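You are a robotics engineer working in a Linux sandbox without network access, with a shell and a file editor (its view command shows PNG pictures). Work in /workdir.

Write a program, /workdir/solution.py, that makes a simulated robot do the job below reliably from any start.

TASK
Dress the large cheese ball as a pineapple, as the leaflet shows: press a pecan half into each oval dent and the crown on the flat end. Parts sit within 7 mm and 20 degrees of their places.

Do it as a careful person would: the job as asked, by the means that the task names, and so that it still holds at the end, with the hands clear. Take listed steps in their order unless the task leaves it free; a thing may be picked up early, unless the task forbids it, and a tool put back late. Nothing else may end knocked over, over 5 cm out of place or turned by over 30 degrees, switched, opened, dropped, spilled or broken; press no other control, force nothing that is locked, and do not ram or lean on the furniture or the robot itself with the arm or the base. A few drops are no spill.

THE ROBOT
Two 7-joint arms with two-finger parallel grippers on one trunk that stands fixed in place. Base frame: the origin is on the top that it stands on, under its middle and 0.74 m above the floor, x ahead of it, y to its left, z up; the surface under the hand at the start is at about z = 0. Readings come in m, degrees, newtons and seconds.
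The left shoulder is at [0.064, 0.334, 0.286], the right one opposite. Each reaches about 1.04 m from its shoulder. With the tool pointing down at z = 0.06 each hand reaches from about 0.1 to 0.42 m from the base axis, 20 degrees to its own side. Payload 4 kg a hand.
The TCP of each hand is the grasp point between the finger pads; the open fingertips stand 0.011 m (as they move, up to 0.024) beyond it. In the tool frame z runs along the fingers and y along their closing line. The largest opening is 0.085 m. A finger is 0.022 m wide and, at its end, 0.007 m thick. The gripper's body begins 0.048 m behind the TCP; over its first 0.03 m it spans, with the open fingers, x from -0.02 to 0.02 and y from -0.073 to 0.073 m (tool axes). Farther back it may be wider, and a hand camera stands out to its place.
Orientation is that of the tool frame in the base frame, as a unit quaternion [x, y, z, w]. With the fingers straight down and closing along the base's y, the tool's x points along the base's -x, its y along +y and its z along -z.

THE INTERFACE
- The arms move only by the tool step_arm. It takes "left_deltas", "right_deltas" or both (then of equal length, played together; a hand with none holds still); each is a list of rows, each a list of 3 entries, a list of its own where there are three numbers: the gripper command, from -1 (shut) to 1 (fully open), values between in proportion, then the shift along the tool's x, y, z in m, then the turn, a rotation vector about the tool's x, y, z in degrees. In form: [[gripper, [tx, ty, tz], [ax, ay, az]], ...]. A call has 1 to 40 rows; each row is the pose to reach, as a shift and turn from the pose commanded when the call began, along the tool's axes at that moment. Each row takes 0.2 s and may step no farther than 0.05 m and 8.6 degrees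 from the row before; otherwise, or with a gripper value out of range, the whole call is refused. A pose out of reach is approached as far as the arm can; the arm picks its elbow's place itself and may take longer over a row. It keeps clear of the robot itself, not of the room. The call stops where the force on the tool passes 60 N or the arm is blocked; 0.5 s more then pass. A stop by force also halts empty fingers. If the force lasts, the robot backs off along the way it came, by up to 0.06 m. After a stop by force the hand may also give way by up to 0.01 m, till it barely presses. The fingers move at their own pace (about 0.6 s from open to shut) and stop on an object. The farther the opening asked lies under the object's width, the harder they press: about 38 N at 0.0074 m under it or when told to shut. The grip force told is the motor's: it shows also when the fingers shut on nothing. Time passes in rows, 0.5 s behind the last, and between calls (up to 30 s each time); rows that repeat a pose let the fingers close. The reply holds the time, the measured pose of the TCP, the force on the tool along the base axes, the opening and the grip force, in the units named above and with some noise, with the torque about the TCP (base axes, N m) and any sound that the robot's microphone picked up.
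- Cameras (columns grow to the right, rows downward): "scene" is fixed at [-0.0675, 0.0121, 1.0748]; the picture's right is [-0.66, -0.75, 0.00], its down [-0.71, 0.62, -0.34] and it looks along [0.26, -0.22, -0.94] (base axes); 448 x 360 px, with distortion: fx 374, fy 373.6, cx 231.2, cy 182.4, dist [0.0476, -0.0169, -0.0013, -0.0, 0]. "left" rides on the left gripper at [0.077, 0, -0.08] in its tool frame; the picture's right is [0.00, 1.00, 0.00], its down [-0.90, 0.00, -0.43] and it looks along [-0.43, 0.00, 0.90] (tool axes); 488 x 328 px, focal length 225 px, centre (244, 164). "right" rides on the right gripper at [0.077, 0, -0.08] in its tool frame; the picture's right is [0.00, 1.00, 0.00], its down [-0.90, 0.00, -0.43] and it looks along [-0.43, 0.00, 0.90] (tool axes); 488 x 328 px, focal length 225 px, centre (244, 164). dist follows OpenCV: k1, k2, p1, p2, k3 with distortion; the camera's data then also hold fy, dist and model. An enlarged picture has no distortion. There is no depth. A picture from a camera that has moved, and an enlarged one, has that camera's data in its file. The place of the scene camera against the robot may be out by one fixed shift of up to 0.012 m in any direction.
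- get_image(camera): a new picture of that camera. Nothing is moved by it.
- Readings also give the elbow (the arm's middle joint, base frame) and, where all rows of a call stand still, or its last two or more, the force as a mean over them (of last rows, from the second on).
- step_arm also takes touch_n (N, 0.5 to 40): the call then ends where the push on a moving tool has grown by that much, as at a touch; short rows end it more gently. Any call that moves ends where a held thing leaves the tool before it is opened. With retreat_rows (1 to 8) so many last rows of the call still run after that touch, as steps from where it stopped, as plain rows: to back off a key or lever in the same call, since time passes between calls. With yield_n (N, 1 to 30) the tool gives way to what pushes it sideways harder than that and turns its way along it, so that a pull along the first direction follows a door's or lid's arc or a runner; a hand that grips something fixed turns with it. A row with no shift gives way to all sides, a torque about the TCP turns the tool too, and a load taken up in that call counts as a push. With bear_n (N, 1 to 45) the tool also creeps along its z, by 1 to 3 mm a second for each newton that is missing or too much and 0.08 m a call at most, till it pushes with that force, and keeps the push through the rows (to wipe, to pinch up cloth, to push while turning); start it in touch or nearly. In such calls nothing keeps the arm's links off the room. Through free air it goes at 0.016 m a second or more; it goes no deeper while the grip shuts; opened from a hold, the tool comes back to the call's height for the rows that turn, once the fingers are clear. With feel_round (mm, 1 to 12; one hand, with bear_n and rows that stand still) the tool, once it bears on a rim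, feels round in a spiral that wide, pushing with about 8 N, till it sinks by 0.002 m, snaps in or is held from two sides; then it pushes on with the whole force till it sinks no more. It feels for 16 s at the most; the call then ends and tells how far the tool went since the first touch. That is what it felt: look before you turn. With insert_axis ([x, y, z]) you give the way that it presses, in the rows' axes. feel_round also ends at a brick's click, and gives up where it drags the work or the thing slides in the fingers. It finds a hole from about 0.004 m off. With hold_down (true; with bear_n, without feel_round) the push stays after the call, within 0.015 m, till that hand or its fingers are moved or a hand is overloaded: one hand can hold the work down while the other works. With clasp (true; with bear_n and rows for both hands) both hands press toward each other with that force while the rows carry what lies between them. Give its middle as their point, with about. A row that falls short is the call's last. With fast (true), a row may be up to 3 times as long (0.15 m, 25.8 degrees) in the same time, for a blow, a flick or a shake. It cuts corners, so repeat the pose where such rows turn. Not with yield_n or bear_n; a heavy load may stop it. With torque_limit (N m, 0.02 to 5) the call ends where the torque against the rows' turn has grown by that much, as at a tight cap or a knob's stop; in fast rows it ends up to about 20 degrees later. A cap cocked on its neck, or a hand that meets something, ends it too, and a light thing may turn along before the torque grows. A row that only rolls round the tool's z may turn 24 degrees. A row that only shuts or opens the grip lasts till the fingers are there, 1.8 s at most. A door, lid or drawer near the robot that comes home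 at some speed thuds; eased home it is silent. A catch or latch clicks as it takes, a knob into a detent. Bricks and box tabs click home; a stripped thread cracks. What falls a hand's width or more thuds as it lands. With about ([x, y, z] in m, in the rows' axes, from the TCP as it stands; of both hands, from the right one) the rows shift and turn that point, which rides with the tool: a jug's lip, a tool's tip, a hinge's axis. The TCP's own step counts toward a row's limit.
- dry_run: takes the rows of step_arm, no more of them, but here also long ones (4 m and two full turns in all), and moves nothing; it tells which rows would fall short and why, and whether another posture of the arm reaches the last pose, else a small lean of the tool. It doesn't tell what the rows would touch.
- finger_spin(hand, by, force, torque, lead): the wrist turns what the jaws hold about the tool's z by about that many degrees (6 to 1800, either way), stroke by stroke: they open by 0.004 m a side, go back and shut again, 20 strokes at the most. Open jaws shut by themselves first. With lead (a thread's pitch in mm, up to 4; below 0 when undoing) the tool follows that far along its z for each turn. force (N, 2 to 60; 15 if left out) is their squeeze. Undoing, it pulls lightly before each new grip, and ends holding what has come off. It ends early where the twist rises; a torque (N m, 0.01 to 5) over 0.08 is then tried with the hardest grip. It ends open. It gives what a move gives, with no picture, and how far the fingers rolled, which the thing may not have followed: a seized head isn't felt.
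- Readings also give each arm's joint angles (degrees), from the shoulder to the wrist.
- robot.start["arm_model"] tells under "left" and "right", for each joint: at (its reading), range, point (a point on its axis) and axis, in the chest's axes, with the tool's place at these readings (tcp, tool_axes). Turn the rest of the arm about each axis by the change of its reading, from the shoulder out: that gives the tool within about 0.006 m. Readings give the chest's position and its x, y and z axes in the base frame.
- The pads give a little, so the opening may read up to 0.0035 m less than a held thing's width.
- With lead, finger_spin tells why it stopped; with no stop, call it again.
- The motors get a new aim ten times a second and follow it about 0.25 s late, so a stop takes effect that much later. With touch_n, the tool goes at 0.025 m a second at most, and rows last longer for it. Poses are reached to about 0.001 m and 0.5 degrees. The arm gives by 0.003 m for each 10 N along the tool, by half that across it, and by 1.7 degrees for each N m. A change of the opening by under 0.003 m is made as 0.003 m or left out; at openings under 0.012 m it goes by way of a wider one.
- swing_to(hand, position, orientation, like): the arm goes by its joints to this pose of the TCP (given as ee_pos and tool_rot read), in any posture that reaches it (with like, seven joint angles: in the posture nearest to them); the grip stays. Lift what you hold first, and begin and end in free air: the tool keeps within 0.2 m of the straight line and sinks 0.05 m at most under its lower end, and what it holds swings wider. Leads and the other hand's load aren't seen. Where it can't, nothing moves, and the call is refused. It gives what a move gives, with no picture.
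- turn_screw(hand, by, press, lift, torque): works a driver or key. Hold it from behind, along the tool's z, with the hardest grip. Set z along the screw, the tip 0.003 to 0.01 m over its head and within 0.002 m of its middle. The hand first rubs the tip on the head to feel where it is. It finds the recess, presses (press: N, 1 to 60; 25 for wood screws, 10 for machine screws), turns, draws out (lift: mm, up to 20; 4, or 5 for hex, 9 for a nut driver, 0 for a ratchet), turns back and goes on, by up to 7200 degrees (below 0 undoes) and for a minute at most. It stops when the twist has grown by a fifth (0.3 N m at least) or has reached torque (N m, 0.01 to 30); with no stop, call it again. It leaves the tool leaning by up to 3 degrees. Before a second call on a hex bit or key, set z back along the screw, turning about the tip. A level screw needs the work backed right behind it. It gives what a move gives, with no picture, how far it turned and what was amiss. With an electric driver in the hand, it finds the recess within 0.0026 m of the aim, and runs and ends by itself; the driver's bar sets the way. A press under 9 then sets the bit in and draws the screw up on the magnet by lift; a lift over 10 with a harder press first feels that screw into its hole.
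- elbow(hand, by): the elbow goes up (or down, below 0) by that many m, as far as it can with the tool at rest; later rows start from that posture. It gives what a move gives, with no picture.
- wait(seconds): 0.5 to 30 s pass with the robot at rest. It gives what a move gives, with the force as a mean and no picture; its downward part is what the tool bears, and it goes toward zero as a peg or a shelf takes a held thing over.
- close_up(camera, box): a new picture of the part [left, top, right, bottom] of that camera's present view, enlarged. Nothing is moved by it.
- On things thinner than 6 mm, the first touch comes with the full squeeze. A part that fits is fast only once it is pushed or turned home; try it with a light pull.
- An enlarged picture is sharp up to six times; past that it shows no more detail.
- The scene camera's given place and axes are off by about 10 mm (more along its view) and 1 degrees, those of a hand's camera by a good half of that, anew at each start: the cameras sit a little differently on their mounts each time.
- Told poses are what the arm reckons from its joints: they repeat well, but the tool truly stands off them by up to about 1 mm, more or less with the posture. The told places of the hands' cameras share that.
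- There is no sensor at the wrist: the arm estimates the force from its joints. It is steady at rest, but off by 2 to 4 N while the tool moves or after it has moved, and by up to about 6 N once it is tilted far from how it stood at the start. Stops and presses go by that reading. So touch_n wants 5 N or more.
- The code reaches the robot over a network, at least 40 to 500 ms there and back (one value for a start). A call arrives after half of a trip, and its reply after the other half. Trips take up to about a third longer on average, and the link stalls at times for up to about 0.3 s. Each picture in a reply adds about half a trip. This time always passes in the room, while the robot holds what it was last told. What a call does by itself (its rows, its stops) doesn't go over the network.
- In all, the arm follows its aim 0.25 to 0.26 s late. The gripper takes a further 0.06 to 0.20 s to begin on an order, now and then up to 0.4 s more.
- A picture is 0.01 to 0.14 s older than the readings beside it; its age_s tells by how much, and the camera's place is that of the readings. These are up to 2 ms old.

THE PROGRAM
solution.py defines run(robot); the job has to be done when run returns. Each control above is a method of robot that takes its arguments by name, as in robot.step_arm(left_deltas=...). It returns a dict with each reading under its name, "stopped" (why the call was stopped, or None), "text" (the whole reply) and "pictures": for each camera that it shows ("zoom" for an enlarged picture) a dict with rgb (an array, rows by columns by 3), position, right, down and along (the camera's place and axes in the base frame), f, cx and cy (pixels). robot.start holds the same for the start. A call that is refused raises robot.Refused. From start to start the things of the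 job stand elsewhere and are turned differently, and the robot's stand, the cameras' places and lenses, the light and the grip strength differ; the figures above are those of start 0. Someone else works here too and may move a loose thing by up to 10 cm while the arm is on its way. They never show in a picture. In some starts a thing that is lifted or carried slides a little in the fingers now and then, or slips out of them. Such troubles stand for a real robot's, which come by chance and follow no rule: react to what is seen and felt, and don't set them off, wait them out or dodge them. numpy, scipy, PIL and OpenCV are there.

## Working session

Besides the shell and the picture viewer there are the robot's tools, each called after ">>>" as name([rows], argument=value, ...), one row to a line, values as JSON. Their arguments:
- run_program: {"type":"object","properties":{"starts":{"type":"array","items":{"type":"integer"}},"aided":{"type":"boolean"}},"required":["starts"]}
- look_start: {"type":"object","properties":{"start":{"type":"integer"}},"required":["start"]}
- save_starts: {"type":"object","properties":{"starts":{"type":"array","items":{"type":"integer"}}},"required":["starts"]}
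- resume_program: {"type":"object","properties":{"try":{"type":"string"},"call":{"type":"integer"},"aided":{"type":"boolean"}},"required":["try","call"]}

Start 0 reads:
t: 0.0
left_ee_pos: [0.4537, -0.0755, 0.359]
left_tool_rot: [0.0, 1.0, 0.0, 0.0]
left_contact_force: [0.0, 0.0, 0.0]
left_torque: [0.0, 0.0, 0.0]
left_grip_width: 0.0853
left_grip_force: 0.1
left_joint angles: [48.9, 37.1, 8.1, 44.4, -4.9, 98.7, 136.8]
left_elbow: [0.2309, 0.142, 0.621]
right_ee_pos: [0.4129, -0.4565, 0.2993]
right_tool_rot: [0.001, 1.0, 0.0, 0.001]
right_contact_force: [0.0, 0.0, 0.0]
right_torque: [0.0, 0.0, 0.0]
right_grip_width: 0.0853
right_grip_force: 0.0
right_joint angles: [15.9, 11.6, 43.9, 98.0, -8.4, 73.8, -150.3]
right_elbow: [0.147, -0.3131, 0.6969]
chest position: [0.0001, 0.0001, 0.2857]
chest axes: [[1.0, 0.0, 0.0], [0.0, 1.0, 0.0], [0.0, 0.0, 1.0]]
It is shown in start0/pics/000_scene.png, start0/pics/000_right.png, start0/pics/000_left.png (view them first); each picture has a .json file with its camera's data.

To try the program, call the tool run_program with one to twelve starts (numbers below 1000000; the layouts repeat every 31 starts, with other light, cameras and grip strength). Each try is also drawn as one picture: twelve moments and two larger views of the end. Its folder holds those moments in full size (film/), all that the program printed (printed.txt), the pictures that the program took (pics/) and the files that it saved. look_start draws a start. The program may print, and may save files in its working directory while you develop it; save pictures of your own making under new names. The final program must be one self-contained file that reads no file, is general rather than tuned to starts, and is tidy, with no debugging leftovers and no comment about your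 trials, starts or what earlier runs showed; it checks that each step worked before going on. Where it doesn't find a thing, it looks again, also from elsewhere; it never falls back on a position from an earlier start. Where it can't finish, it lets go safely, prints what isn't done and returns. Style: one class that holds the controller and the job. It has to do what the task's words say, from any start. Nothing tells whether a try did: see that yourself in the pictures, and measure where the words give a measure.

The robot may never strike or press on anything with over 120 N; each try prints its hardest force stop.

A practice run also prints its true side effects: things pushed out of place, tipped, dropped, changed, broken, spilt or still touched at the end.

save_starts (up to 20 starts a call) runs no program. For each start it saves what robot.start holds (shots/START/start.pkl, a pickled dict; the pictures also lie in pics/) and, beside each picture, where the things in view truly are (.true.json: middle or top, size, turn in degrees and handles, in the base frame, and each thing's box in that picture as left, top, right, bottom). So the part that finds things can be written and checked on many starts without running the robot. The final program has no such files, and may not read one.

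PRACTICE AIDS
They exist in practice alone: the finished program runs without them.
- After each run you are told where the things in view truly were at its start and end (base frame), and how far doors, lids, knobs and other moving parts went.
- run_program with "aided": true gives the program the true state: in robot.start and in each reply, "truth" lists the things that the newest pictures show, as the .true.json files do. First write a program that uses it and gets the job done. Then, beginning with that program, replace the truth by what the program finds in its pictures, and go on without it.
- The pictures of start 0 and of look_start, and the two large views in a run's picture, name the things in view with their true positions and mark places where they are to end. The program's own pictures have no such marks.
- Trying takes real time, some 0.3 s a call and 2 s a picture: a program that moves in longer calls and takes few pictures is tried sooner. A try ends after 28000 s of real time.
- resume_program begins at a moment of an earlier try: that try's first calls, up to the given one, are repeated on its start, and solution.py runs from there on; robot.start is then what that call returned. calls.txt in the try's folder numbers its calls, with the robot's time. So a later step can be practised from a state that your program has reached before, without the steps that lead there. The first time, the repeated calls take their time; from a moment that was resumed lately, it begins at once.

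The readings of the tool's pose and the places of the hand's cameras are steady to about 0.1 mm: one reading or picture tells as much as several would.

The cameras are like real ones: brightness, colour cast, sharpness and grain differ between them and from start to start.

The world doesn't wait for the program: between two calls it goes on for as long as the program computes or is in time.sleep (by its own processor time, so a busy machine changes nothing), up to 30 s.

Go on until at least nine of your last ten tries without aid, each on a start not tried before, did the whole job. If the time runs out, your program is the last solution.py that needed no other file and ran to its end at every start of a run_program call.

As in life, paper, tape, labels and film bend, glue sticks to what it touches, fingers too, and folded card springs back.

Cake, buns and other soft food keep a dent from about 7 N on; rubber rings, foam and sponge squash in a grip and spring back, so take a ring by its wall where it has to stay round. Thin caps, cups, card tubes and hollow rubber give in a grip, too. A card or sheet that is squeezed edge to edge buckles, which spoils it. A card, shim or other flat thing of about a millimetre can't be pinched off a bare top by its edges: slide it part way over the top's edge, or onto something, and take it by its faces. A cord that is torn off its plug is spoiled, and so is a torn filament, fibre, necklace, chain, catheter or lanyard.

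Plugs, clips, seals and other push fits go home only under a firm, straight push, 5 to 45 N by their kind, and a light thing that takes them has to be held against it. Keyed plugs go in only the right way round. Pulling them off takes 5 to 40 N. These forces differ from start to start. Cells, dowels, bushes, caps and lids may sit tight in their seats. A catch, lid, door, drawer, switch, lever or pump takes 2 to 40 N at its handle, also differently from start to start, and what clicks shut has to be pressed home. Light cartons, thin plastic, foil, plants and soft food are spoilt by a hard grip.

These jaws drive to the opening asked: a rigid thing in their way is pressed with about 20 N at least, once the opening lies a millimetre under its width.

```bash
cd /workdir; ls -laR . | head -50; cat start0/pics/*.json; nproc; free -g; python3 -c "import cv2, scipy, numpy; print(cv2.__version__, scipy.__version__, numpy.__version__)"; pip list 2>/dev/null
```

```text
.:
total 16
drwxr-xr-x  4 agent agent 4096 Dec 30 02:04 .
drwxr-xr-x 22 root  root  4096 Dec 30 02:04 ..
drwxr-xr-x  2 agent agent 4096 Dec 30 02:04 pics
drwxr-xr-x  3 agent agent 4096 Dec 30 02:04 start0

./pics:
total 8
drwxr-xr-x 2 agent agent 4096 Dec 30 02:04 .
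drwxr-xr-x 4 agent agent 4096 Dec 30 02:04 ..

./start0:
total 12
drwxr-xr-x 3 agent agent 4096 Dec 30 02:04 .
drwxr-xr-x 4 agent agent 4096 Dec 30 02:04 ..
drwxr-xr-x 2 agent agent 4096 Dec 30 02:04 pics

./start0/pics:
total 756
drwxr-xr-x 2 agent agent   4096 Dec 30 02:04 .
drwxr-xr-x 3 agent agent   4096 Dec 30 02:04 ..
-rw-r--r-- 1 agent agent    196 Jan  1  1970 000_left.json
-rw-r--r-- 1 agent agent 246360 Jan  1  1970 000_left.png
-rw-r--r-- 1 agent agent    194 Jan  1  1970 000_right.json
-rw-r--r-- 1 agent agent 230763 Jan  1  1970 000_right.png
-rw-r--r-- 1 agent agent    274 Jan  1  1970 000_scene.json
-rw-r--r-- 1 agent agent 269663 Jan  1  1970 000_scene.png
{"position": [0.3763, -0.0756, 0.4391], "right": [0.0001, 1.0, -0.0022], "down": [0.9017, 0.0008, 0.4323], "along": [0.4323, -0.002, -0.9017], "f": 225.0, "cx": 244.0, "cy": 164.0, "age_s": 0.139}{"position": [0.3357, -0.4562, 0.3787], "right": [0.0019, 1.0, -0.0013], "down": [0.9014, -0.0012, 0.433], "along": [0.433, -0.002, -0.9014], "f": 225.0, "cx": 244.0, "cy": 164.0, "age_s": 0.12}{"position": [-0.0675, 0.0121, 1.0748], "right": [-0.6562, -0.7546, 0.0], "down": [-0.71, 0.6175, -0.3385], "along": [0.2554, -0.2221, -0.941], "f": 374.0, "cx": 231.2, "cy": 182.4, "fy": 373.6, "dist": [0.0476, -0.0169, -0.0013, -0.0, 0], "model": "radial", "age_s": 0.124}2
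               total        used        free      shared  buff/cache   available
Mem:               3           0           3           0           0           3
Swap:              0           0           0
4.12.0 1.16.1 2.3.5
```

View /workdir/start0/pics/000_scene.png

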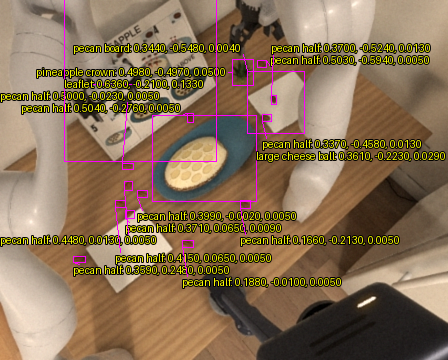

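View /workdir/start0/pics/000_right.png

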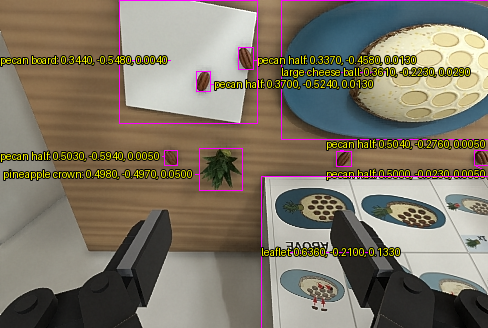

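View /workdir/start0/pics/000_left.png

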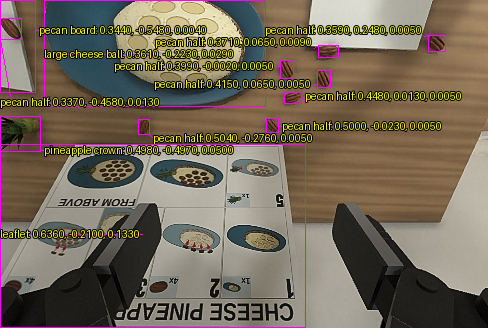

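>>> save_starts(starts=[0,1,2,3,4,5,6,7,8,9,10,11,12,13,14,15])

```text
shots/0: start.pkl, pics/000_scene.true.json, pics/000_right.true.json, pics/000_left.true.json
shots/1: start.pkl, pics/000_scene.true.json, pics/000_right.true.json, pics/000_left.true.json
shots/2: start.pkl, pics/000_scene.true.json, pics/000_right.true.json, pics/000_left.true.json
shots/3: start.pkl, pics/000_scene.true.json, pics/000_right.true.json, pics/000_left.true.json
shots/4: start.pkl, pics/000_scene.true.json, pics/000_right.true.json, pics/000_left.true.json
shots/5: start.pkl, pics/000_scene.true.json, pics/000_right.true.json, pics/000_left.true.json
shots/6: start.pkl, pics/000_scene.true.json, pics/000_right.true.json, pics/000_left.true.json
shots/7: start.pkl, pics/000_scene.true.json, pics/000_right.true.json, pics/000_left.true.json
shots/8: start.pkl, pics/000_scene.true.json, pics/000_right.true.json, pics/000_left.true.json
shots/9: start.pkl, pics/000_scene.true.json, pics/000_right.true.json, pics/000_left.true.json
shots/10: start.pkl, pics/000_scene.true.json, pics/000_right.true.json, pics/000_left.true.json
shots/11: start.pkl, pics/000_scene.true.json, pics/000_right.true.json, pics/000_left.true.json
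shots/12: start.pkl, pics/000_scene.true.json, pics/000_right.true.json, pics/000_left.true.json
shots/13: start.pkl, pics/000_scene.true.json, pics/000_right.true.json, pics/000_left.true.json
shots/14: start.pkl, pics/000_scene.true.json, pics/000_right.true.json, pics/000_left.true.json
shots/15: start.pkl, pics/000_scene.true.json, pics/000_right.true.json, pics/000_left.true.json
```

>>> look_start(start=1)

```text
t: 0.0
left_ee_pos: [0.5375, -0.0796, 0.3253]
left_tool_rot: [0.0, 1.0, 0.0, 0.0]
left_contact_force: [0.0, 0.0, 0.0]
left_torque: [0.0, 0.0, 0.0]
left_grip_width: 0.0852
left_grip_force: 0.0
left_joint angles: [37.7, 51.4, -14.5, 23.7, 11.7, 105.5, 136.3]
left_elbow: [0.3229, 0.1341, 0.5499]
right_ee_pos: [0.3897, -0.4911, 0.3126]
right_tool_rot: [0.0, 1.0, 0.001, 0.0]
right_contact_force: [0.0, 0.0, 0.0]
right_torque: [0.0, 0.0, 0.0]
right_grip_width: 0.0852
right_grip_force: 0.0
right_joint angles: [8.1, 9.5, 41.0, 97.1, -6.5, 75.8, -145.9]
right_elbow: [0.1339, -0.326, 0.7001]
chest position: [0.0001, 0.0, 0.2856]
chest axes: [[1.0, 0.0, 0.0], [0.0, 1.0, 0.0], [0.0, 0.0, 1.0]]
pictures: runs/002_start1/pics/000_scene.png, runs/002_start1/pics/000_right.png, runs/002_start1/pics/000_left.png
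```

```bash
cd /workdir; ls shots/0 shots/0/pics; cat shots/0/pics/000_scene.true.json; echo; python3 -c "
import pickle
s=pickle.load(open('shots/0/start.pkl','rb'))
for k,v in s.items():
    if k=='pictures':
        for c,p in v.items(): print(c,{a:(b if a!='rgb' else b.shape) for a,b in p.items()})
    else: print(k,':',v)
"
```

```text
shots/0:
pics
start.pkl

shots/0/pics:
000_left.json
000_left.png
000_left.true.json
000_right.json
000_right.png
000_right.true.json
000_scene.json
000_scene.png
000_scene.true.json
{"time_s": 0.0, "things": [{"name": "large cheese ball", "centre": [0.361, -0.223, 0.029], "size": [0.36, 0.2, 0.057], "yaw": -92.0, "tilt": 0, "foot_top_z": [0.0, 0.057], "box": [152, 115, 256, 201]}, {"name": "pecan half", "centre": [0.399, -0.002, 0.005], "size": [0.03, 0.018, 0.009], "yaw": -148.0, "tilt": 0, "foot_top_z": [0.0, 0.009], "box": [137, 190, 147, 197]}, {"name": "pecan half", "centre": [0.337, -0.458, 0.013], "size": [0.03, 0.018, 0.009], "yaw": 23.0, "tilt": 0, "foot_top_z": [0.008, 0.017], "box": [262, 114, 271, 121]}, {"name": "pecan half", "centre": [0.371, 0.065, 0.009], "size": [0.03, 0.018, 0.009], "yaw": -85.0, "tilt": 40, "foot_top_z": [-0.001, 0.02], "box": [125, 210, 134, 218]}, {"name": "pecan half", "centre": [0.166, -0.213, 0.005], "size": [0.03, 0.018, 0.009], "yaw": -157.0, "tilt": 0, "foot_top_z": [0.0, 0.009], "box": [240, 200, 250, 208]}, {"name": "pecan half", "centre": [0.448, 0.013, 0.005], "size": [0.03, 0.018, 0.009], "yaw": 107.0, "tilt": 0, "foot_top_z": [0.0, 0.009], "box": [124, 181, 132, 190]}, {"name": "pecan half", "centre": [0.503, -0.594, 0.005], "size": [0.03, 0.018, 0.009], "yaw": -155.0, "tilt": 0, "foot_top_z": [0.0, 0.009], "box": [257, 60, 266, 67]}, {"name": "pecan half", "centre": [0.415, 0.065,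 0.005], "size": [0.03, 0.018, 0.009], "yaw": 32.0, "tilt": 0, "foot_top_z": [0.0, 0.009], "box": [115, 200, 125, 207]}, {"name": "pecan half", "centre": [0.504, -0.276, 0.005], "size": [0.03, 0.018, 0.009], "yaw": -28.0, "tilt": 0, "foot_top_z": [0.0, 0.009], "box": [187, 113, 193, 122]}, {"name": "pecan half", "centre": [0.359, 0.248, 0.005], "size": [0.03, 0.018, 0.009], "yaw": 56.0, "tilt": 0, "foot_top_z": [0.0, 0.009], "box": [73, 256, 85, 262]}, {"name": "pecan half", "centre": [0.5, -0.023, 0.005], "size": [0.03, 0.018, 0.009], "yaw": 40.0, "tilt": 0, "foot_top_z": [0.0, 0.009], "box": [122, 163, 133, 169]}, {"name": "pecan half", "centre": [0.188, -0.01, 0.005], "size": [0.03, 0.018, 0.009], "yaw": 31.0, "tilt": 0, "foot_top_z": [0.0, 0.009], "box": [182, 240, 193, 247]}, {"name": "pecan half", "centre": [0.37, -0.524, 0.013], "size": [0.03, 0.018, 0.009], "yaw": -26.0, "tilt": 0, "foot_top_z": [0.008, 0.017], "box": [271, 95, 276, 104]}, {"name": "pineapple crown", "centre": [0.498, -0.497, 0.05], "size": [0.054, 0.054, 0.1], "yaw": 180.0, "tilt": 0, "foot_top_z": [0.0, 0.1], "box": [232, 59, 253, 85]}, {"name": "pecan board", "centre": [0.344, -0.548, 0.004], "size": [0.19, 0.16, 0.008], "yaw": -99.0, "tilt": 0, "foot_top_z": [0.0, 0.008], "box": [247, 71, 304, 133]}, {"name": "leaflet", "centre": [0.636, -0.21, 0.133], "size": [0.42, 0.193, 0.265], "yaw": -90.0, "tilt": 0, "foot_top_z": [0.0, 0.265], "box": [64, -4, 216, 161]}]}
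stopped : None
text : t: 0.0
left_ee_pos: [0.4537, -0.0755, 0.359]
left_tool_rot: [0.0, 1.0, 0.0, 0.0]
left_contact_force: [0.0, 0.0, 0.0]
left_torque: [0.0, 0.0, 0.0]
left_grip_width: 0.0853
left_grip_force: 0.1
left_joint angles: [48.9, 37.1, 8.1, 44.4, -4.9, 98.7, 136.8]
left_elbow: [0.2309, 0.142, 0.621]
right_ee_pos: [0.4129, -0.4565, 0.2993]
right_tool_rot: [0.001, 1.0, 0.0, 0.001]
right_contact_force: [0.0, 0.0, 0.0]
right_torque: [0.0, 0.0, 0.0]
right_grip_width: 0.0853
right_grip_force: 0.0
right_joint angles: [15.9, 11.6, 43.9, 98.0, -8.4, 73.8, -150.3]
right_elbow: [0.147, -0.3131, 0.6969]
chest position: [0.0001, 0.0001, 0.2857]
chest axes: [[1.0, 0.0, 0.0], [0.0, 1.0, 0.0], [0.0, 0.0, 1.0]]
t : 0.0
left_ee_pos : [0.4537, -0.0755, 0.359]
left_tool_rot : [0.0, 1.0, 0.0, 0.0]
left_contact_force : [0.0, 0.0, 0.0]
left_torque : [0.0, 0.0, 0.0]
left_grip_width : 0.0853
left_grip_force : 0.1
left_joint angles : [48.9, 37.1, 8.1, 44.4, -4.9, 98.7, 136.8]
left_elbow : [0.2309, 0.142, 0.621]
right_ee_pos : [0.4129, -0.4565, 0.2993]
right_tool_rot : [0.001, 1.0, 0.0, 0.001]
right_contact_force : [0.0, 0.0, 0.0]
right_torque : [0.0, 0.0, 0.0]
right_grip_width : 0.0853
right_grip_force : 0.0
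right_joint angles : [15.9, 11.6, 43.9, 98.0, -8.4, 73.8, -150.3]
right_elbow : [0.147, -0.3131, 0.6969]
chest position : [0.0001, 0.0001, 0.2857]
chest axes : [[1.0, 0.0, 0.0], [0.0, 1.0, 0.0], [0.0, 0.0, 1.0]]
scene {'position': array([-0.0675,  0.0121,  1.0748]), 'right': array([-0.6562, -0.7546,  0.    ]), 'down': array([-0.71  ,  0.6175, -0.3385]), 'along': array([ 0.2554, -0.2221, -0.941 ]), 'f': 374.0, 'cx': 231.2, 'cy': 182.4, 'fy': 373.6, 'dist': array([ 0.0476, -0.0169, -0.0013, -0.    ,  0.    ]), 'model': 'radial', 'age_s': 0.124, 'rgb': (360, 448, 3)}
right {'position': array([ 0.3357, -0.4562,  0.3787]), 'right': array([ 0.0019,  1.    , -0.0013]), 'down': array([ 0.9014, -0.0012,  0.433 ]), 'along': array([ 0.433 , -0.002 , -0.9014]), 'f': 225.0, 'cx': 244.0, 'cy': 164.0, 'age_s': 0.12, 'rgb': (328, 488, 3)}
left {'position': array([ 0.3763, -0.0756,  0.4391]), 'right': array([ 1.0e-04,  1.0e+00, -2.2e-03]), 'down': array([9.017e-01, 8.000e-04, 4.323e-01]), 'along': array([ 0.4323, -0.002 , -0.9017]), 'f': 225.0, 'cx': 244.0, 'cy': 164.0, 'age_s': 0.139, 'rgb': (328, 488, 3)}
arm_model : {'left': {'at': [48.87, 37.07, 8.09, 44.39, -4.92, 98.74, 136.81], 'range': [[-175.0, 175.0], [-126.0, 126.0], [-175.0, 175.0], [2.0, 145.0], [-175.0, 175.0], [-117.0, 117.0], [-175.0, 175.0]], 'point': [[0.06, 0.33, -0.1283], [0.064, 0.3335, 0.0], [0.1523, 0.2422, 0.1679], [0.2314, 0.142, 0.3352], [0.3774, -0.0036, 0.3665], [0.4537, -0.0753, 0.3827], [0.4536, -0.0755, 0.2152]], 'axis': [[0.0, 0.0, -1.0], [0.7532, 0.6578, 0.0], [0.3965, -0.454, 0.7979], [0.6718, 0.7358, 0.0849], [0.721, -0.6759, 0.1527], [0.6839, 0.7296, 0.0], [0.0006, -0.0005, -1.0]], 'slides': [False, False, False, False, False, False, False], 'tcp': [0.4537, -0.0756, 0.0732], 'tool_axes': [[-1.0, -0.0006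, -0.0006], [-0.0006, 1.0, -0.0005], [0.0006, -0.0005, -1.0]]}, 'right': {'at': [15.92, 11.55, 43.95, 97.97, -8.36, 73.75, -150.3], 'range': [[-175.0, 175.0], [-126.0, 126.0], [-175.0, 175.0], [2.0, 145.0], [-175.0, 175.0], [-117.0, 117.0], [-175.0, 175.0]], 'point': [[0.06, -0.33, -0.1283], [0.0615, -0.3352, 0.0], [0.1037, -0.3297, 0.2062], [0.1472, -0.3126, 0.4114], [0.3238, -0.4064, 0.3524], [0.4122, -0.4567, 0.3229], [0.4125, -0.4566, 0.1554]], 'axis': [[0.0, 0.0, 1.0], [-0.2743, 0.9616, 0.0], [-0.1926, -0.0549, -0.9797], [0.4563, 0.8789, -0.139], [-0.8336, 0.4769, 0.2787], [0.4967, 0.8679, 0.0007], [-0.0013, 0.0, 1.0]], 'slides': [False, False, False, False, False, False, False], 'tcp': [0.4127, -0.4566, 0.0134], 'tool_axes': [[-1.0, 0.0015, -0.0013], [0.0015, 1.0, 0.0], [0.0013, 0.0, -1.0]]}}
```

>>> save_starts(starts=[16,17,18,19,20,21,22,23,24,25,26,27,28,29,30])

```text
shots/16: start.pkl, pics/000_scene.true.json, pics/000_right.true.json, pics/000_left.true.json
shots/17: start.pkl, pics/000_scene.true.json, pics/000_right.true.json, pics/000_left.true.json
shots/18: start.pkl, pics/000_scene.true.json, pics/000_right.true.json, pics/000_left.true.json
shots/19: start.pkl, pics/000_scene.true.json, pics/000_right.true.json, pics/000_left.true.json
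shots/20: start.pkl, pics/000_scene.true.json, pics/000_right.true.json, pics/000_left.true.json
shots/21: start.pkl, pics/000_scene.true.json, pics/000_right.true.json, pics/000_left.true.json
shots/22: start.pkl, pics/000_scene.true.json, pics/000_right.true.json, pics/000_left.true.json
shots/23: start.pkl, pics/000_scene.true.json, pics/000_right.true.json, pics/000_left.true.json
shots/24: start.pkl, pics/000_scene.true.json, pics/000_right.true.json, pics/000_left.true.json
shots/25: start.pkl, pics/000_scene.true.json, pics/000_right.true.json, pics/000_left.true.json
shots/26: start.pkl, pics/000_scene.true.json, pics/000_right.true.json, pics/000_left.true.json
shots/27: start.pkl, pics/000_scene.true.json, pics/000_right.true.json, pics/000_left.true.json
shots/28: start.pkl, pics/000_scene.true.json, pics/000_right.true.json, pics/000_left.true.json
shots/29: start.pkl, pics/000_scene.true.json, pics/000_right.true.json, pics/000_left.true.json
shots/30: start.pkl, pics/000_scene.true.json, pics/000_right.true.json, pics/000_left.true.json
```

```bash
cd /workdir; mkdir -p v; cat > tools.py <<'EOF'
import pickle, json, numpy as np, cv2
def load(s): return pickle.load(open(f'/workdir/shots/{s}/start.pkl','rb'))
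def truth(s):
    out=[]
    for c in ('scene','left','right'):
        for t in json.load(open(f'/workdir/shots/{s}/pics/000_{c}.true.json'))['things']:
            if not any(o['name']==t['name'] and o['centre']==t['centre'] for o in out): out.append(t)
    return out
def save(name,rgb): cv2.imwrite(name,cv2.cvtColor(rgb,cv2.COLOR_RGB2BGR))
def sheet(ims,cols):
    h=max(i.shape[0] for i in ims); w=max(i.shape[1] for i in ims)
    rows=(len(ims)+cols-1)//cols
    o=np.zeros((rows*h,cols*w,3),np.uint8)
    for k,i in enumerate(ims): o[k//cols*h:k//cols*h+i.shape[0],k%cols*w:k%cols*w+i.shape[1]]=i
    return o
EOF
python3 -c "
from tools import *
for s in range(31):
    T=truth(s)
    print(s,[ (t['name'][:9],t['centre'],t['size'],t['yaw'],t['tilt']) for t in T if t['name']!='pecan half'], sum(t['name']=='pecan half' for t in T), [t['tilt'] for t in T if t['name']=='pecan half' and t['tilt']])
for g in range(3):
    ims=[]
    for s in range(g*12,min(31,g*12+12)):
        im=load(s)['pictures']['scene']['rgb'].copy(); cv2.putText(im,str(s),(5,25),0,0.8,(255,0,0),2); ims.append(im)
    save(f'v/scenes{g}.png',sheet(ims,4))
"
```

```text
0 [('large che', [0.361, -0.223, 0.029], [0.36, 0.2, 0.057], -92.0, 0), ('pineapple', [0.498, -0.497, 0.05], [0.054, 0.054, 0.1], 180.0, 0), ('pecan boa', [0.344, -0.548, 0.004], [0.19, 0.16, 0.008], -99.0, 0), ('leaflet', [0.636, -0.21, 0.133], [0.42, 0.193, 0.265], -90.0, 0)] 12 [40]
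1 [('large che', [0.375, -0.21, 0.029], [0.36, 0.2, 0.057], -90.0, 0), ('pineapple', [0.473, -0.508, 0.05], [0.054, 0.054, 0.1], -117.0, 0), ('leaflet', [0.624, -0.215, 0.133], [0.42, 0.193, 0.265], -91.0, 0)] 13 []
2 [('large che', [0.41, -0.126, 0.029], [0.36, 0.2, 0.057], -92.0, 0), ('pineapple', [0.616, -0.377, 0.05], [0.054, 0.054, 0.1], 178.0, 0), ('pecan boa', [0.343, -0.437, 0.004], [0.19, 0.16, 0.008], -95.0, 0), ('leaflet', [0.631, -0.104, 0.133], [0.42, 0.193, 0.265], -91.0, 0), ('pecan boa', [0.29, 0.218, 0.004], [0.19, 0.16, 0.008], -55.0, 0)] 8 [180]
3 [('large che', [0.275, -0.21, 0.029], [0.36, 0.2, 0.057], -90.0, 0), ('pineapple', [0.498, -0.555, 0.05], [0.054, 0.054, 0.1], -20.0, 0), ('leaflet', [0.544, -0.21, 0.133], [0.42, 0.193, 0.265], -91.0, 0), ('pecan boa', [0.222, -0.542, 0.004], [0.19, 0.16, 0.008], -93.0, 0)] 12 [21, 39]
4 [('large che', [0.342, -0.123, 0.029], [0.36, 0.2, 0.057], -47.0, 0), ('pineapple', [0.682, -0.275, 0.05], [0.054, 0.054, 0.1], -26.0, 0)] 14 [30]
5 [('large che', [0.191, 0.047, 0.029], [0.36, 0.2, 0.057], -88.0, 0), ('pineapple', [0.265, -0.459, 0.05], [0.054, 0.054, 0.1], 65.0, 0)] 14 [19]
6 [('large che', [0.364, -0.215, 0.029], [0.36, 0.2, 0.057], -92.0, 0), ('pineapple', [0.567, -0.478, 0.05], [0.054, 0.054, 0.1], 58.0, 0)] 14 []
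7 [('large che', [0.349, -0.163, 0.029], [0.36, 0.2, 0.057], -92.0, 0), ('pineapple', [0.446, -0.564, 0.05], [0.054, 0.054, 0.1], -98.0, 0)] 14 [31]
8 [('large che', [0.342, -0.159, 0.029], [0.36, 0.2, 0.057], -80.0, 0), ('pineapple', [0.383, -0.475, 0.05], [0.054, 0.054, 0.1], -56.0, 0), ('pecan boa', [0.271, 0.153, 0.004], [0.19, 0.16, 0.008], -92.0, 0), ('leaflet', [0.598, -0.176, 0.133], [0.42, 0.193, 0.265], -90.0, 0)] 12 [41]
9 [('large che', [0.275, -0.21, 0.029], [0.36, 0.2, 0.057], -90.0, 0), ('pineapple', [0.391, -0.575, 0.05], [0.054, 0.054, 0.1], 20.0, 0)] 14 [35]
10 [('large che', [0.361, -0.084, 0.029], [0.36, 0.2, 0.057], -46.0, 0), ('pineapple', [0.617, -0.234, 0.05], [0.054, 0.054, 0.1], -167.0, 0), ('leaflet', [0.524, 0.064, 0.133], [0.42, 0.193, 0.265], -46.0, 0)] 13 [39]
11 [('large che', [0.383, -0.127, 0.029], [0.36, 0.2, 0.057], -90.0, 0), ('pineapple', [0.591, -0.397, 0.05], [0.054, 0.054, 0.1], 101.0, 0)] 14 [21]
12 [('large che', [0.396, -0.216, 0.029], [0.36, 0.2, 0.057], -96.0, 0), ('pineapple', [0.577, -0.489, 0.05], [0.054, 0.054, 0.1], 108.0, 0)] 14 [39, 22]
13 [('large che', [0.326, -0.184, 0.029], [0.36, 0.2, 0.057], -145.0, 0), ('pineapple', [0.679, -0.164, 0.05], [0.054, 0.054, 0.1], 127.0, 0)] 14 []
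14 [('large che', [0.401, -0.231, 0.029], [0.36, 0.2, 0.057], -89.0, 0), ('pineapple', [0.551, -0.449, 0.05], [0.054, 0.054, 0.1], -80.0, 0), ('leaflet', [0.632, -0.175, 0.133], [0.42, 0.193, 0.265], -95.0, 0), ('pecan boa', [0.345, -0.542, 0.004], [0.19, 0.16, 0.008], -89.0, 0)] 12 [21]
15 [('large che', [0.313, -0.174, 0.029], [0.36, 0.2, 0.057], -89.0, 0), ('pineapple', [0.472, -0.522, 0.05], [0.054, 0.054, 0.1], -104.0, 0)] 14 [28, 56, 32]
16 [('large che', [0.375, -0.21, 0.029], [0.36, 0.2, 0.057], -90.0, 0), ('pineapple', [0.633, -0.491, 0.05], [0.054, 0.054, 0.1], 163.0, 0), ('pecan boa', [0.375, -0.523, 0.004], [0.19, 0.16, 0.008], -87.0, 0)] 13 [23]
17 [('large che', [0.325, -0.16, 0.029], [0.36, 0.2, 0.057], -90.0, 0), ('pineapple', [0.388, -0.436, 0.05], [0.054, 0.054, 0.1], 125.0, 0)] 14 []
18 [('large che', [0.375, -0.21, 0.029], [0.36, 0.2, 0.057], -90.0, 0), ('pineapple', [0.529, -0.545, 0.05], [0.054, 0.054, 0.1], -150.0, 0)] 14 [34, 32]
19 [('large che', [0.367, -0.208, 0.029], [0.36, 0.2, 0.057], -91.0, 0), ('pineapple', [0.576, -0.536, 0.05], [0.054, 0.054, 0.1], 174.0, 0), ('pecan boa', [0.34, -0.53, 0.004], [0.19, 0.16, 0.008], -90.0, 0), ('leaflet', [0.63, -0.201, 0.133], [0.42, 0.193, 0.265], -86.0, 0)] 12 []
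20 [('large che', [0.334, -0.158, 0.029], [0.36, 0.2, 0.057], -89.0, 0), ('pineapple', [0.422, -0.402, 0.05], [0.054, 0.054, 0.1], 76.0, 0)] 14 [180, 19]
21 [('large che', [0.344, -0.152, 0.029], [0.36, 0.2, 0.057], -93.0, 0), ('pineapple', [0.579, -0.482, 0.05], [0.054, 0.054, 0.1], -143.0, 0), ('leaflet', [0.577, -0.193, 0.133], [0.42, 0.193, 0.265], -89.0, 0), ('pecan boa', [0.29, -0.48, 0.004], [0.19, 0.16, 0.008], -90.0, 0)] 12 [20]
22 [('large che', [0.387, -0.225, 0.029], [0.36, 0.2, 0.057], -88.0, 0), ('pineapple', [0.469, -0.548, 0.05], [0.054, 0.054, 0.1], 76.0, 0)] 14 []
23 [('large che', [0.329, -0.171, 0.029], [0.36, 0.2, 0.057], -85.0, 0), ('pineapple', [0.46, -0.526, 0.05], [0.054, 0.054, 0.1], 87.0, 0), ('pecan boa', [0.313, -0.509, 0.004], [0.19, 0.16, 0.008], -91.0, 0)] 13 [19]
24 [('large che', [0.379, -0.218, 0.029], [0.36, 0.2, 0.057], -94.0, 0), ('pineapple', [0.498, -0.545, 0.05], [0.054, 0.054, 0.1], -4.0, 0)] 14 [47, 19]
25 [('large che', [0.3, -0.149, 0.029], [0.36, 0.2, 0.057], -99.0, 0), ('pineapple', [0.531, -0.436, 0.05], [0.054, 0.054, 0.1], -137.0, 0), ('leaflet', [0.586, -0.16, 0.133], [0.42, 0.193, 0.265], -90.0, 0)] 13 []
26 [('large che', [0.272, -0.049, 0.029], [0.36, 0.2, 0.057], 15.0, 0), ('pineapple', [0.615, -0.425, 0.05], [0.054, 0.054, 0.1], -8.0, 0)] 14 []
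27 [('large che', [0.389, -0.227, 0.029], [0.36, 0.2, 0.057], -97.0, 0), ('pineapple', [0.496, -0.509, 0.05], [0.054, 0.054, 0.1], 88.0, 0), ('pecan boa', [0.34, 0.11, 0.004], [0.19, 0.16, 0.008], -90.0, 0), ('leaflet', [0.628, -0.204, 0.133], [0.42, 0.193, 0.265], -91.0, 0), ('pecan boa', [0.34, -0.53, 0.004], [0.19, 0.16, 0.008], -90.0, 0)] 11 [180, 32]
28 [('large che', [0.302, -0.063, 0.029], [0.36, 0.2, 0.057], 94.0, 0), ('pineapple', [0.428, -0.353, 0.05], [0.054, 0.054, 0.1], -11.0, 0)] 14 [44, 21]
29 [('large che', [0.267, -0.224, 0.029], [0.36, 0.2, 0.057], -92.0, 0), ('pineapple', [0.398, -0.488, 0.05], [0.054, 0.054, 0.1], -146.0, 0), ('leaflet', [0.541, -0.187, 0.133], [0.42, 0.193, 0.265], -91.0, 0), ('pecan boa', [0.257, -0.532, 0.004], [0.19, 0.16, 0.008], -87.0, 0), ('pecan boa', [0.275, 0.078, 0.004], [0.19, 0.16, 0.008], -92.0, 0)] 11 [45, 20]
30 [('large che', [0.389, -0.213, 0.029], [0.36, 0.2, 0.057], -87.0, 0), ('pineapple', [0.59, -0.543, 0.05], [0.054, 0.054, 0.1], 16.0, 0)] 14 [39, 22]
```

View /workdir/v/scenes0.png

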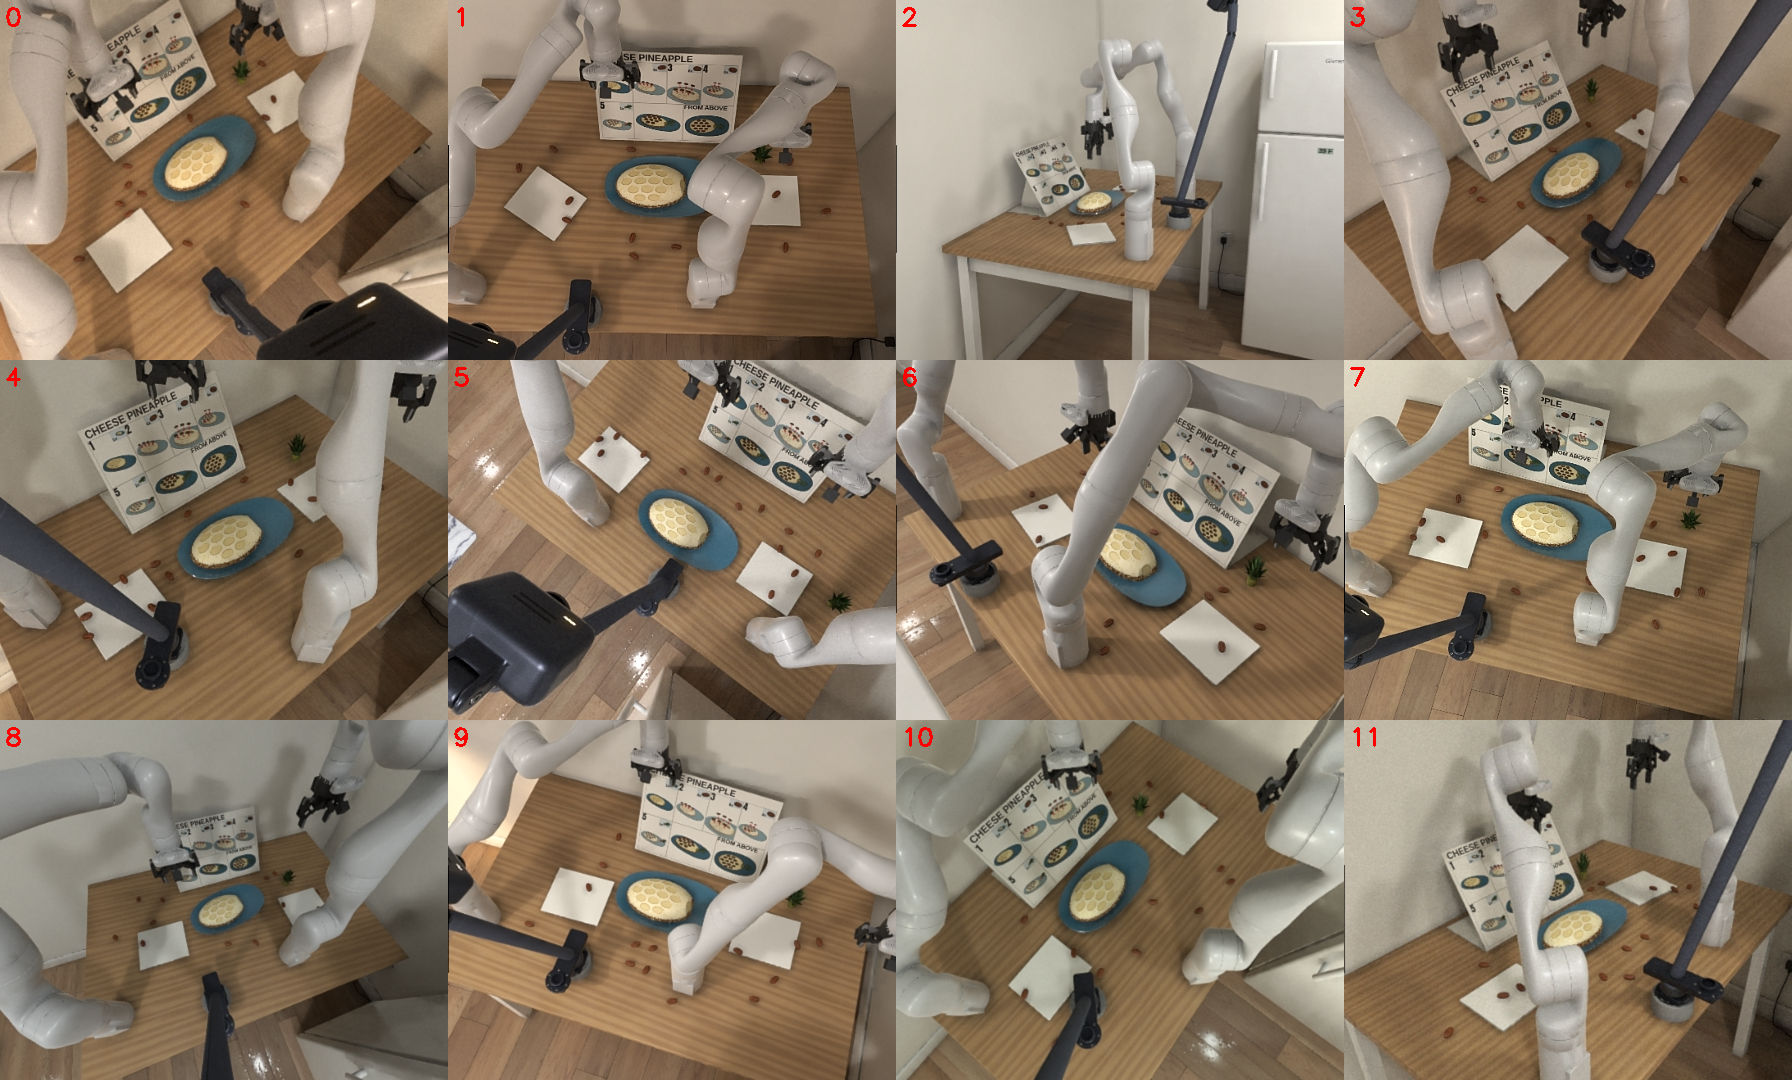

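View /workdir/v/scenes1.png

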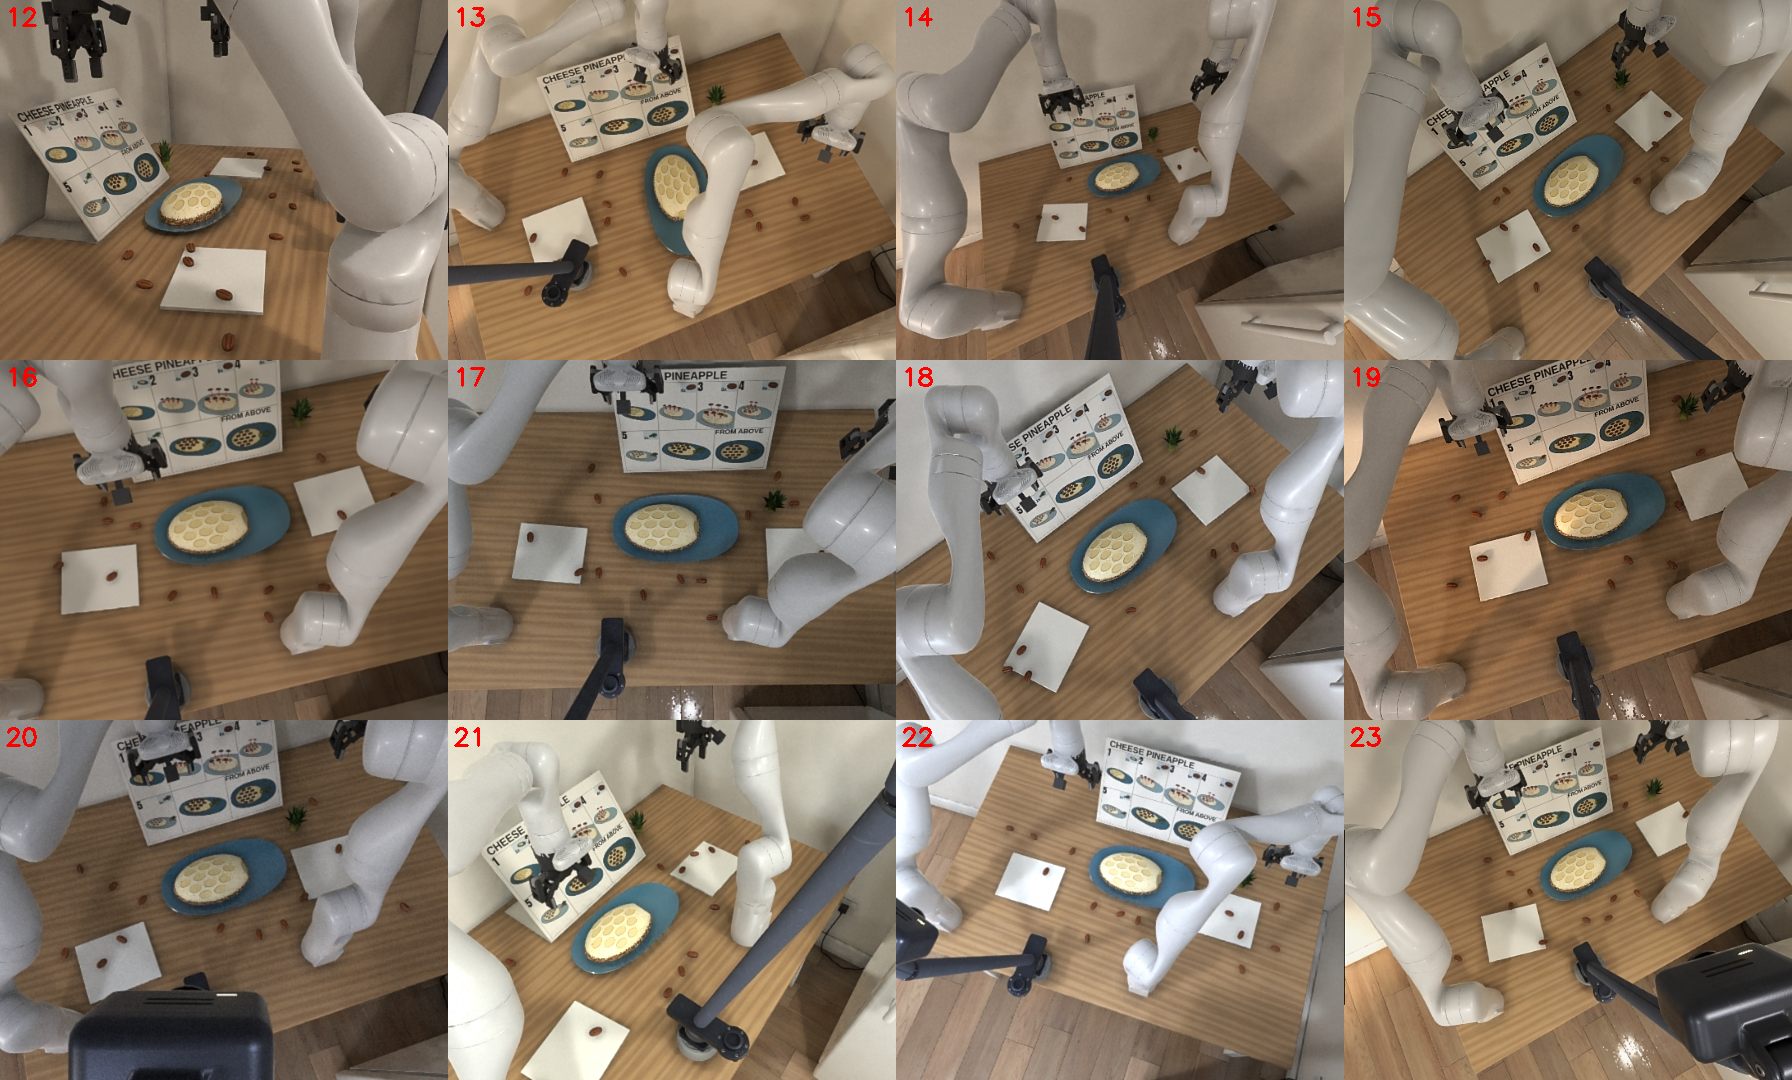

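View /workdir/v/scenes2.png

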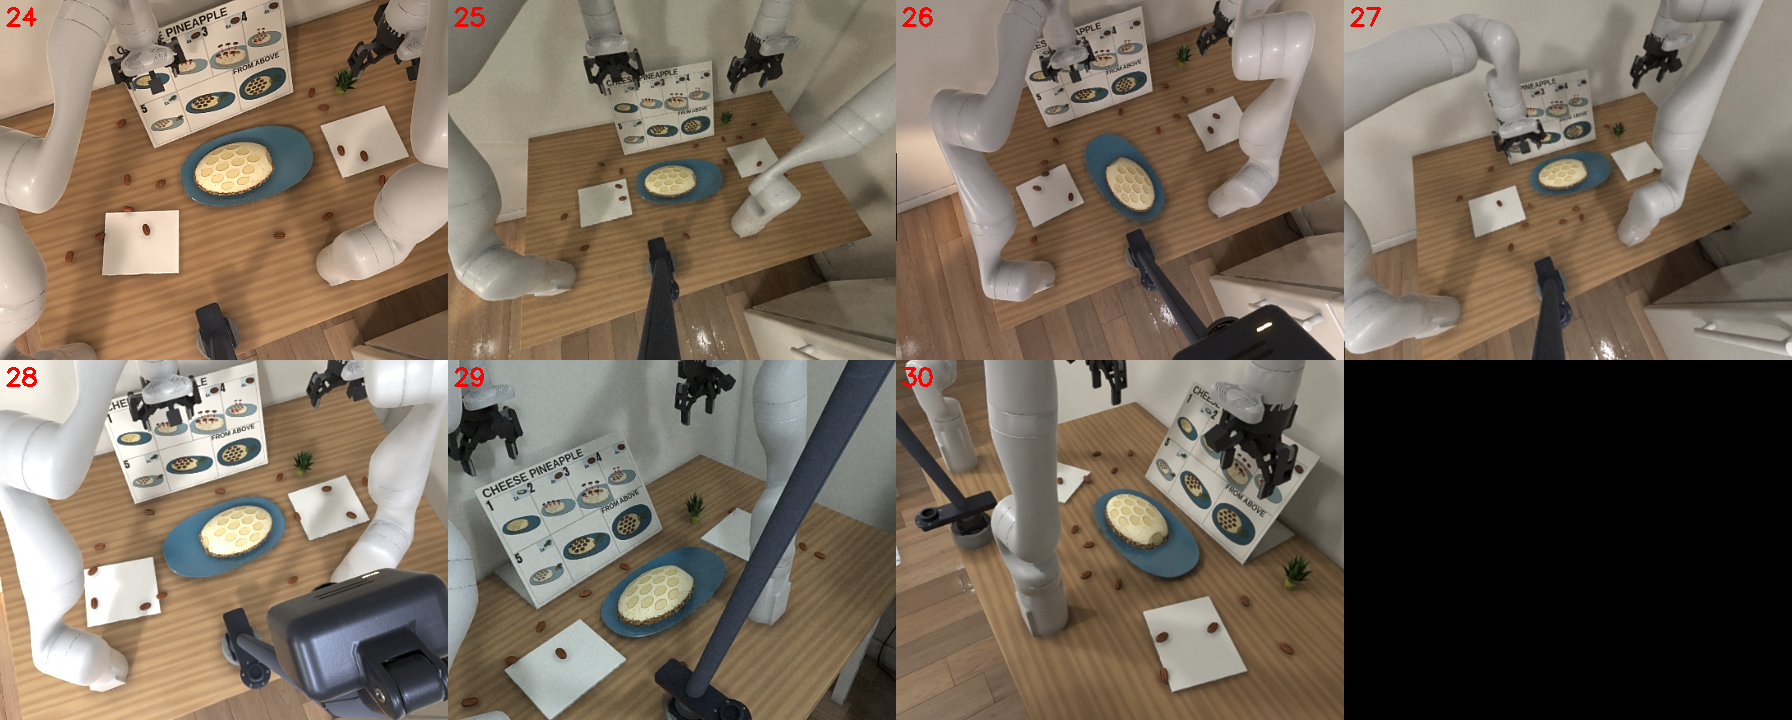

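```bash
cd /workdir; cat > base.py <<'EOF'
import numpy as np, cv2, pickle
from scipy.spatial.transform import Rotation as Rot
DOWN=np.array([[-1.,0,0],[0,1,0],[0,0,-1]])
def rz(a): return Rot.from_euler('z',a,degrees=True).as_matrix()
def ry(a): return Rot.from_euler('y',a,degrees=True).as_matrix()
def rx(a): return Rot.from_euler('x',a,degrees=True).as_matrix()
class B:
    def __init__(s,robot):
        s.r=robot; s.last=robot.start; s.n=0
        s.cmd={h:(np.array(s.last[h+'_ee_pos']),Rot.from_quat(s.last[h+'_tool_rot']).as_matrix()) for h in('left','right')}
        s.g={h:1. for h in s.cmd}
    def meas(s,h): return np.array(s.last[h+'_ee_pos']),Rot.from_quat(s.last[h+'_tool_rot']).as_matrix()
    def move(s,h,p=None,R=None,g=None,step=0.04,turn=8,hold=1,**k):
        p0,R0=s.cmd[h]
        p=p0 if p is None else np.array(p,float); R=R0 if R is None else R
        if g is not None: s.g[h]=g
        d=R0.T@(p-p0); rv=Rot.from_matrix(R0.T@R).as_rotvec(degrees=True)
        n=int(max(1,np.ceil(np.linalg.norm(d)/step),np.ceil(np.linalg.norm(rv)/turn)))
        rows=[[s.g[h],list(d*min(i,n)/n),list(rv*min(i,n)/n)] for i in range(1,n+1+hold)]
        s.last=s.r.step_arm(**{h+'_deltas':rows},**k)
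        s.cmd[h]=(p,R)
        if s.last['stopped']: print('STOP',s.last['stopped']); s.cmd[h]=s.meas(h)
        return s.last
    def pic(s,c,name,box=None):
        o=s.r.get_image(camera=c) if box is None else s.r.close_up(camera=c,box=box)
        p=list(o['pictures'].values())[0]
        pickle.dump((p,o.get('truth')),open(name+'.pkl','wb'))
        cv2.imwrite(name+'.png',p['rgb'][:,:,::-1])
        return o
EOF
cat base.py > solution.py; cat >> solution.py <<'EOF'
def run(robot):
    b=B(robot)
    o=b.move('left',[0.35,0.15,0.35]); print(o['text']); print(o.keys(), o['pictures'].keys())
    o=b.move('right',[0.40,-0.21,0.30],ry(-30)@DOWN); print(o['text'])
    o=b.pic('right','leaf'); print(o['text']); print(o['truth'])
    o=b.pic('right','leaf1',[80,0,260,130]); print(o['text']); print({k:v for k,v in o['pictures']['zoom'].items() if k!='rgb'},o['pictures']['zoom']['rgb'].shape)
    b.pic('right','leaf2',[230,0,410,130])
    b.pic('right','leaf3',[80,100,260,230])
    b.pic('right','leaf4',[230,100,410,230])
    o=b.move('right',[0.36,-0.21,0.20],ry(25)@DOWN); print(o['text'])
    b.pic('right','ball')
    b.pic('right','ball1',[144,30,344,230])
    o=b.move('right',[0.38,-0.38,0.16],rz(90)@ry(-20)@DOWN); print(o['text'])
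    b.pic('right','ballend')
    b.pic('right','ballend1',[164,80,324,240])
    o=b.move('right',[0.38,-0.49,0.16],ry(-20)@DOWN); print(o['text'])
    b.pic('right','crown')
    b.pic('right','crown1',[164,80,324,240])
    b.pic('scene','sc')
    b.pic('scene','sc1',[140,100,280,220])
EOF
```

```text
(no output)
```

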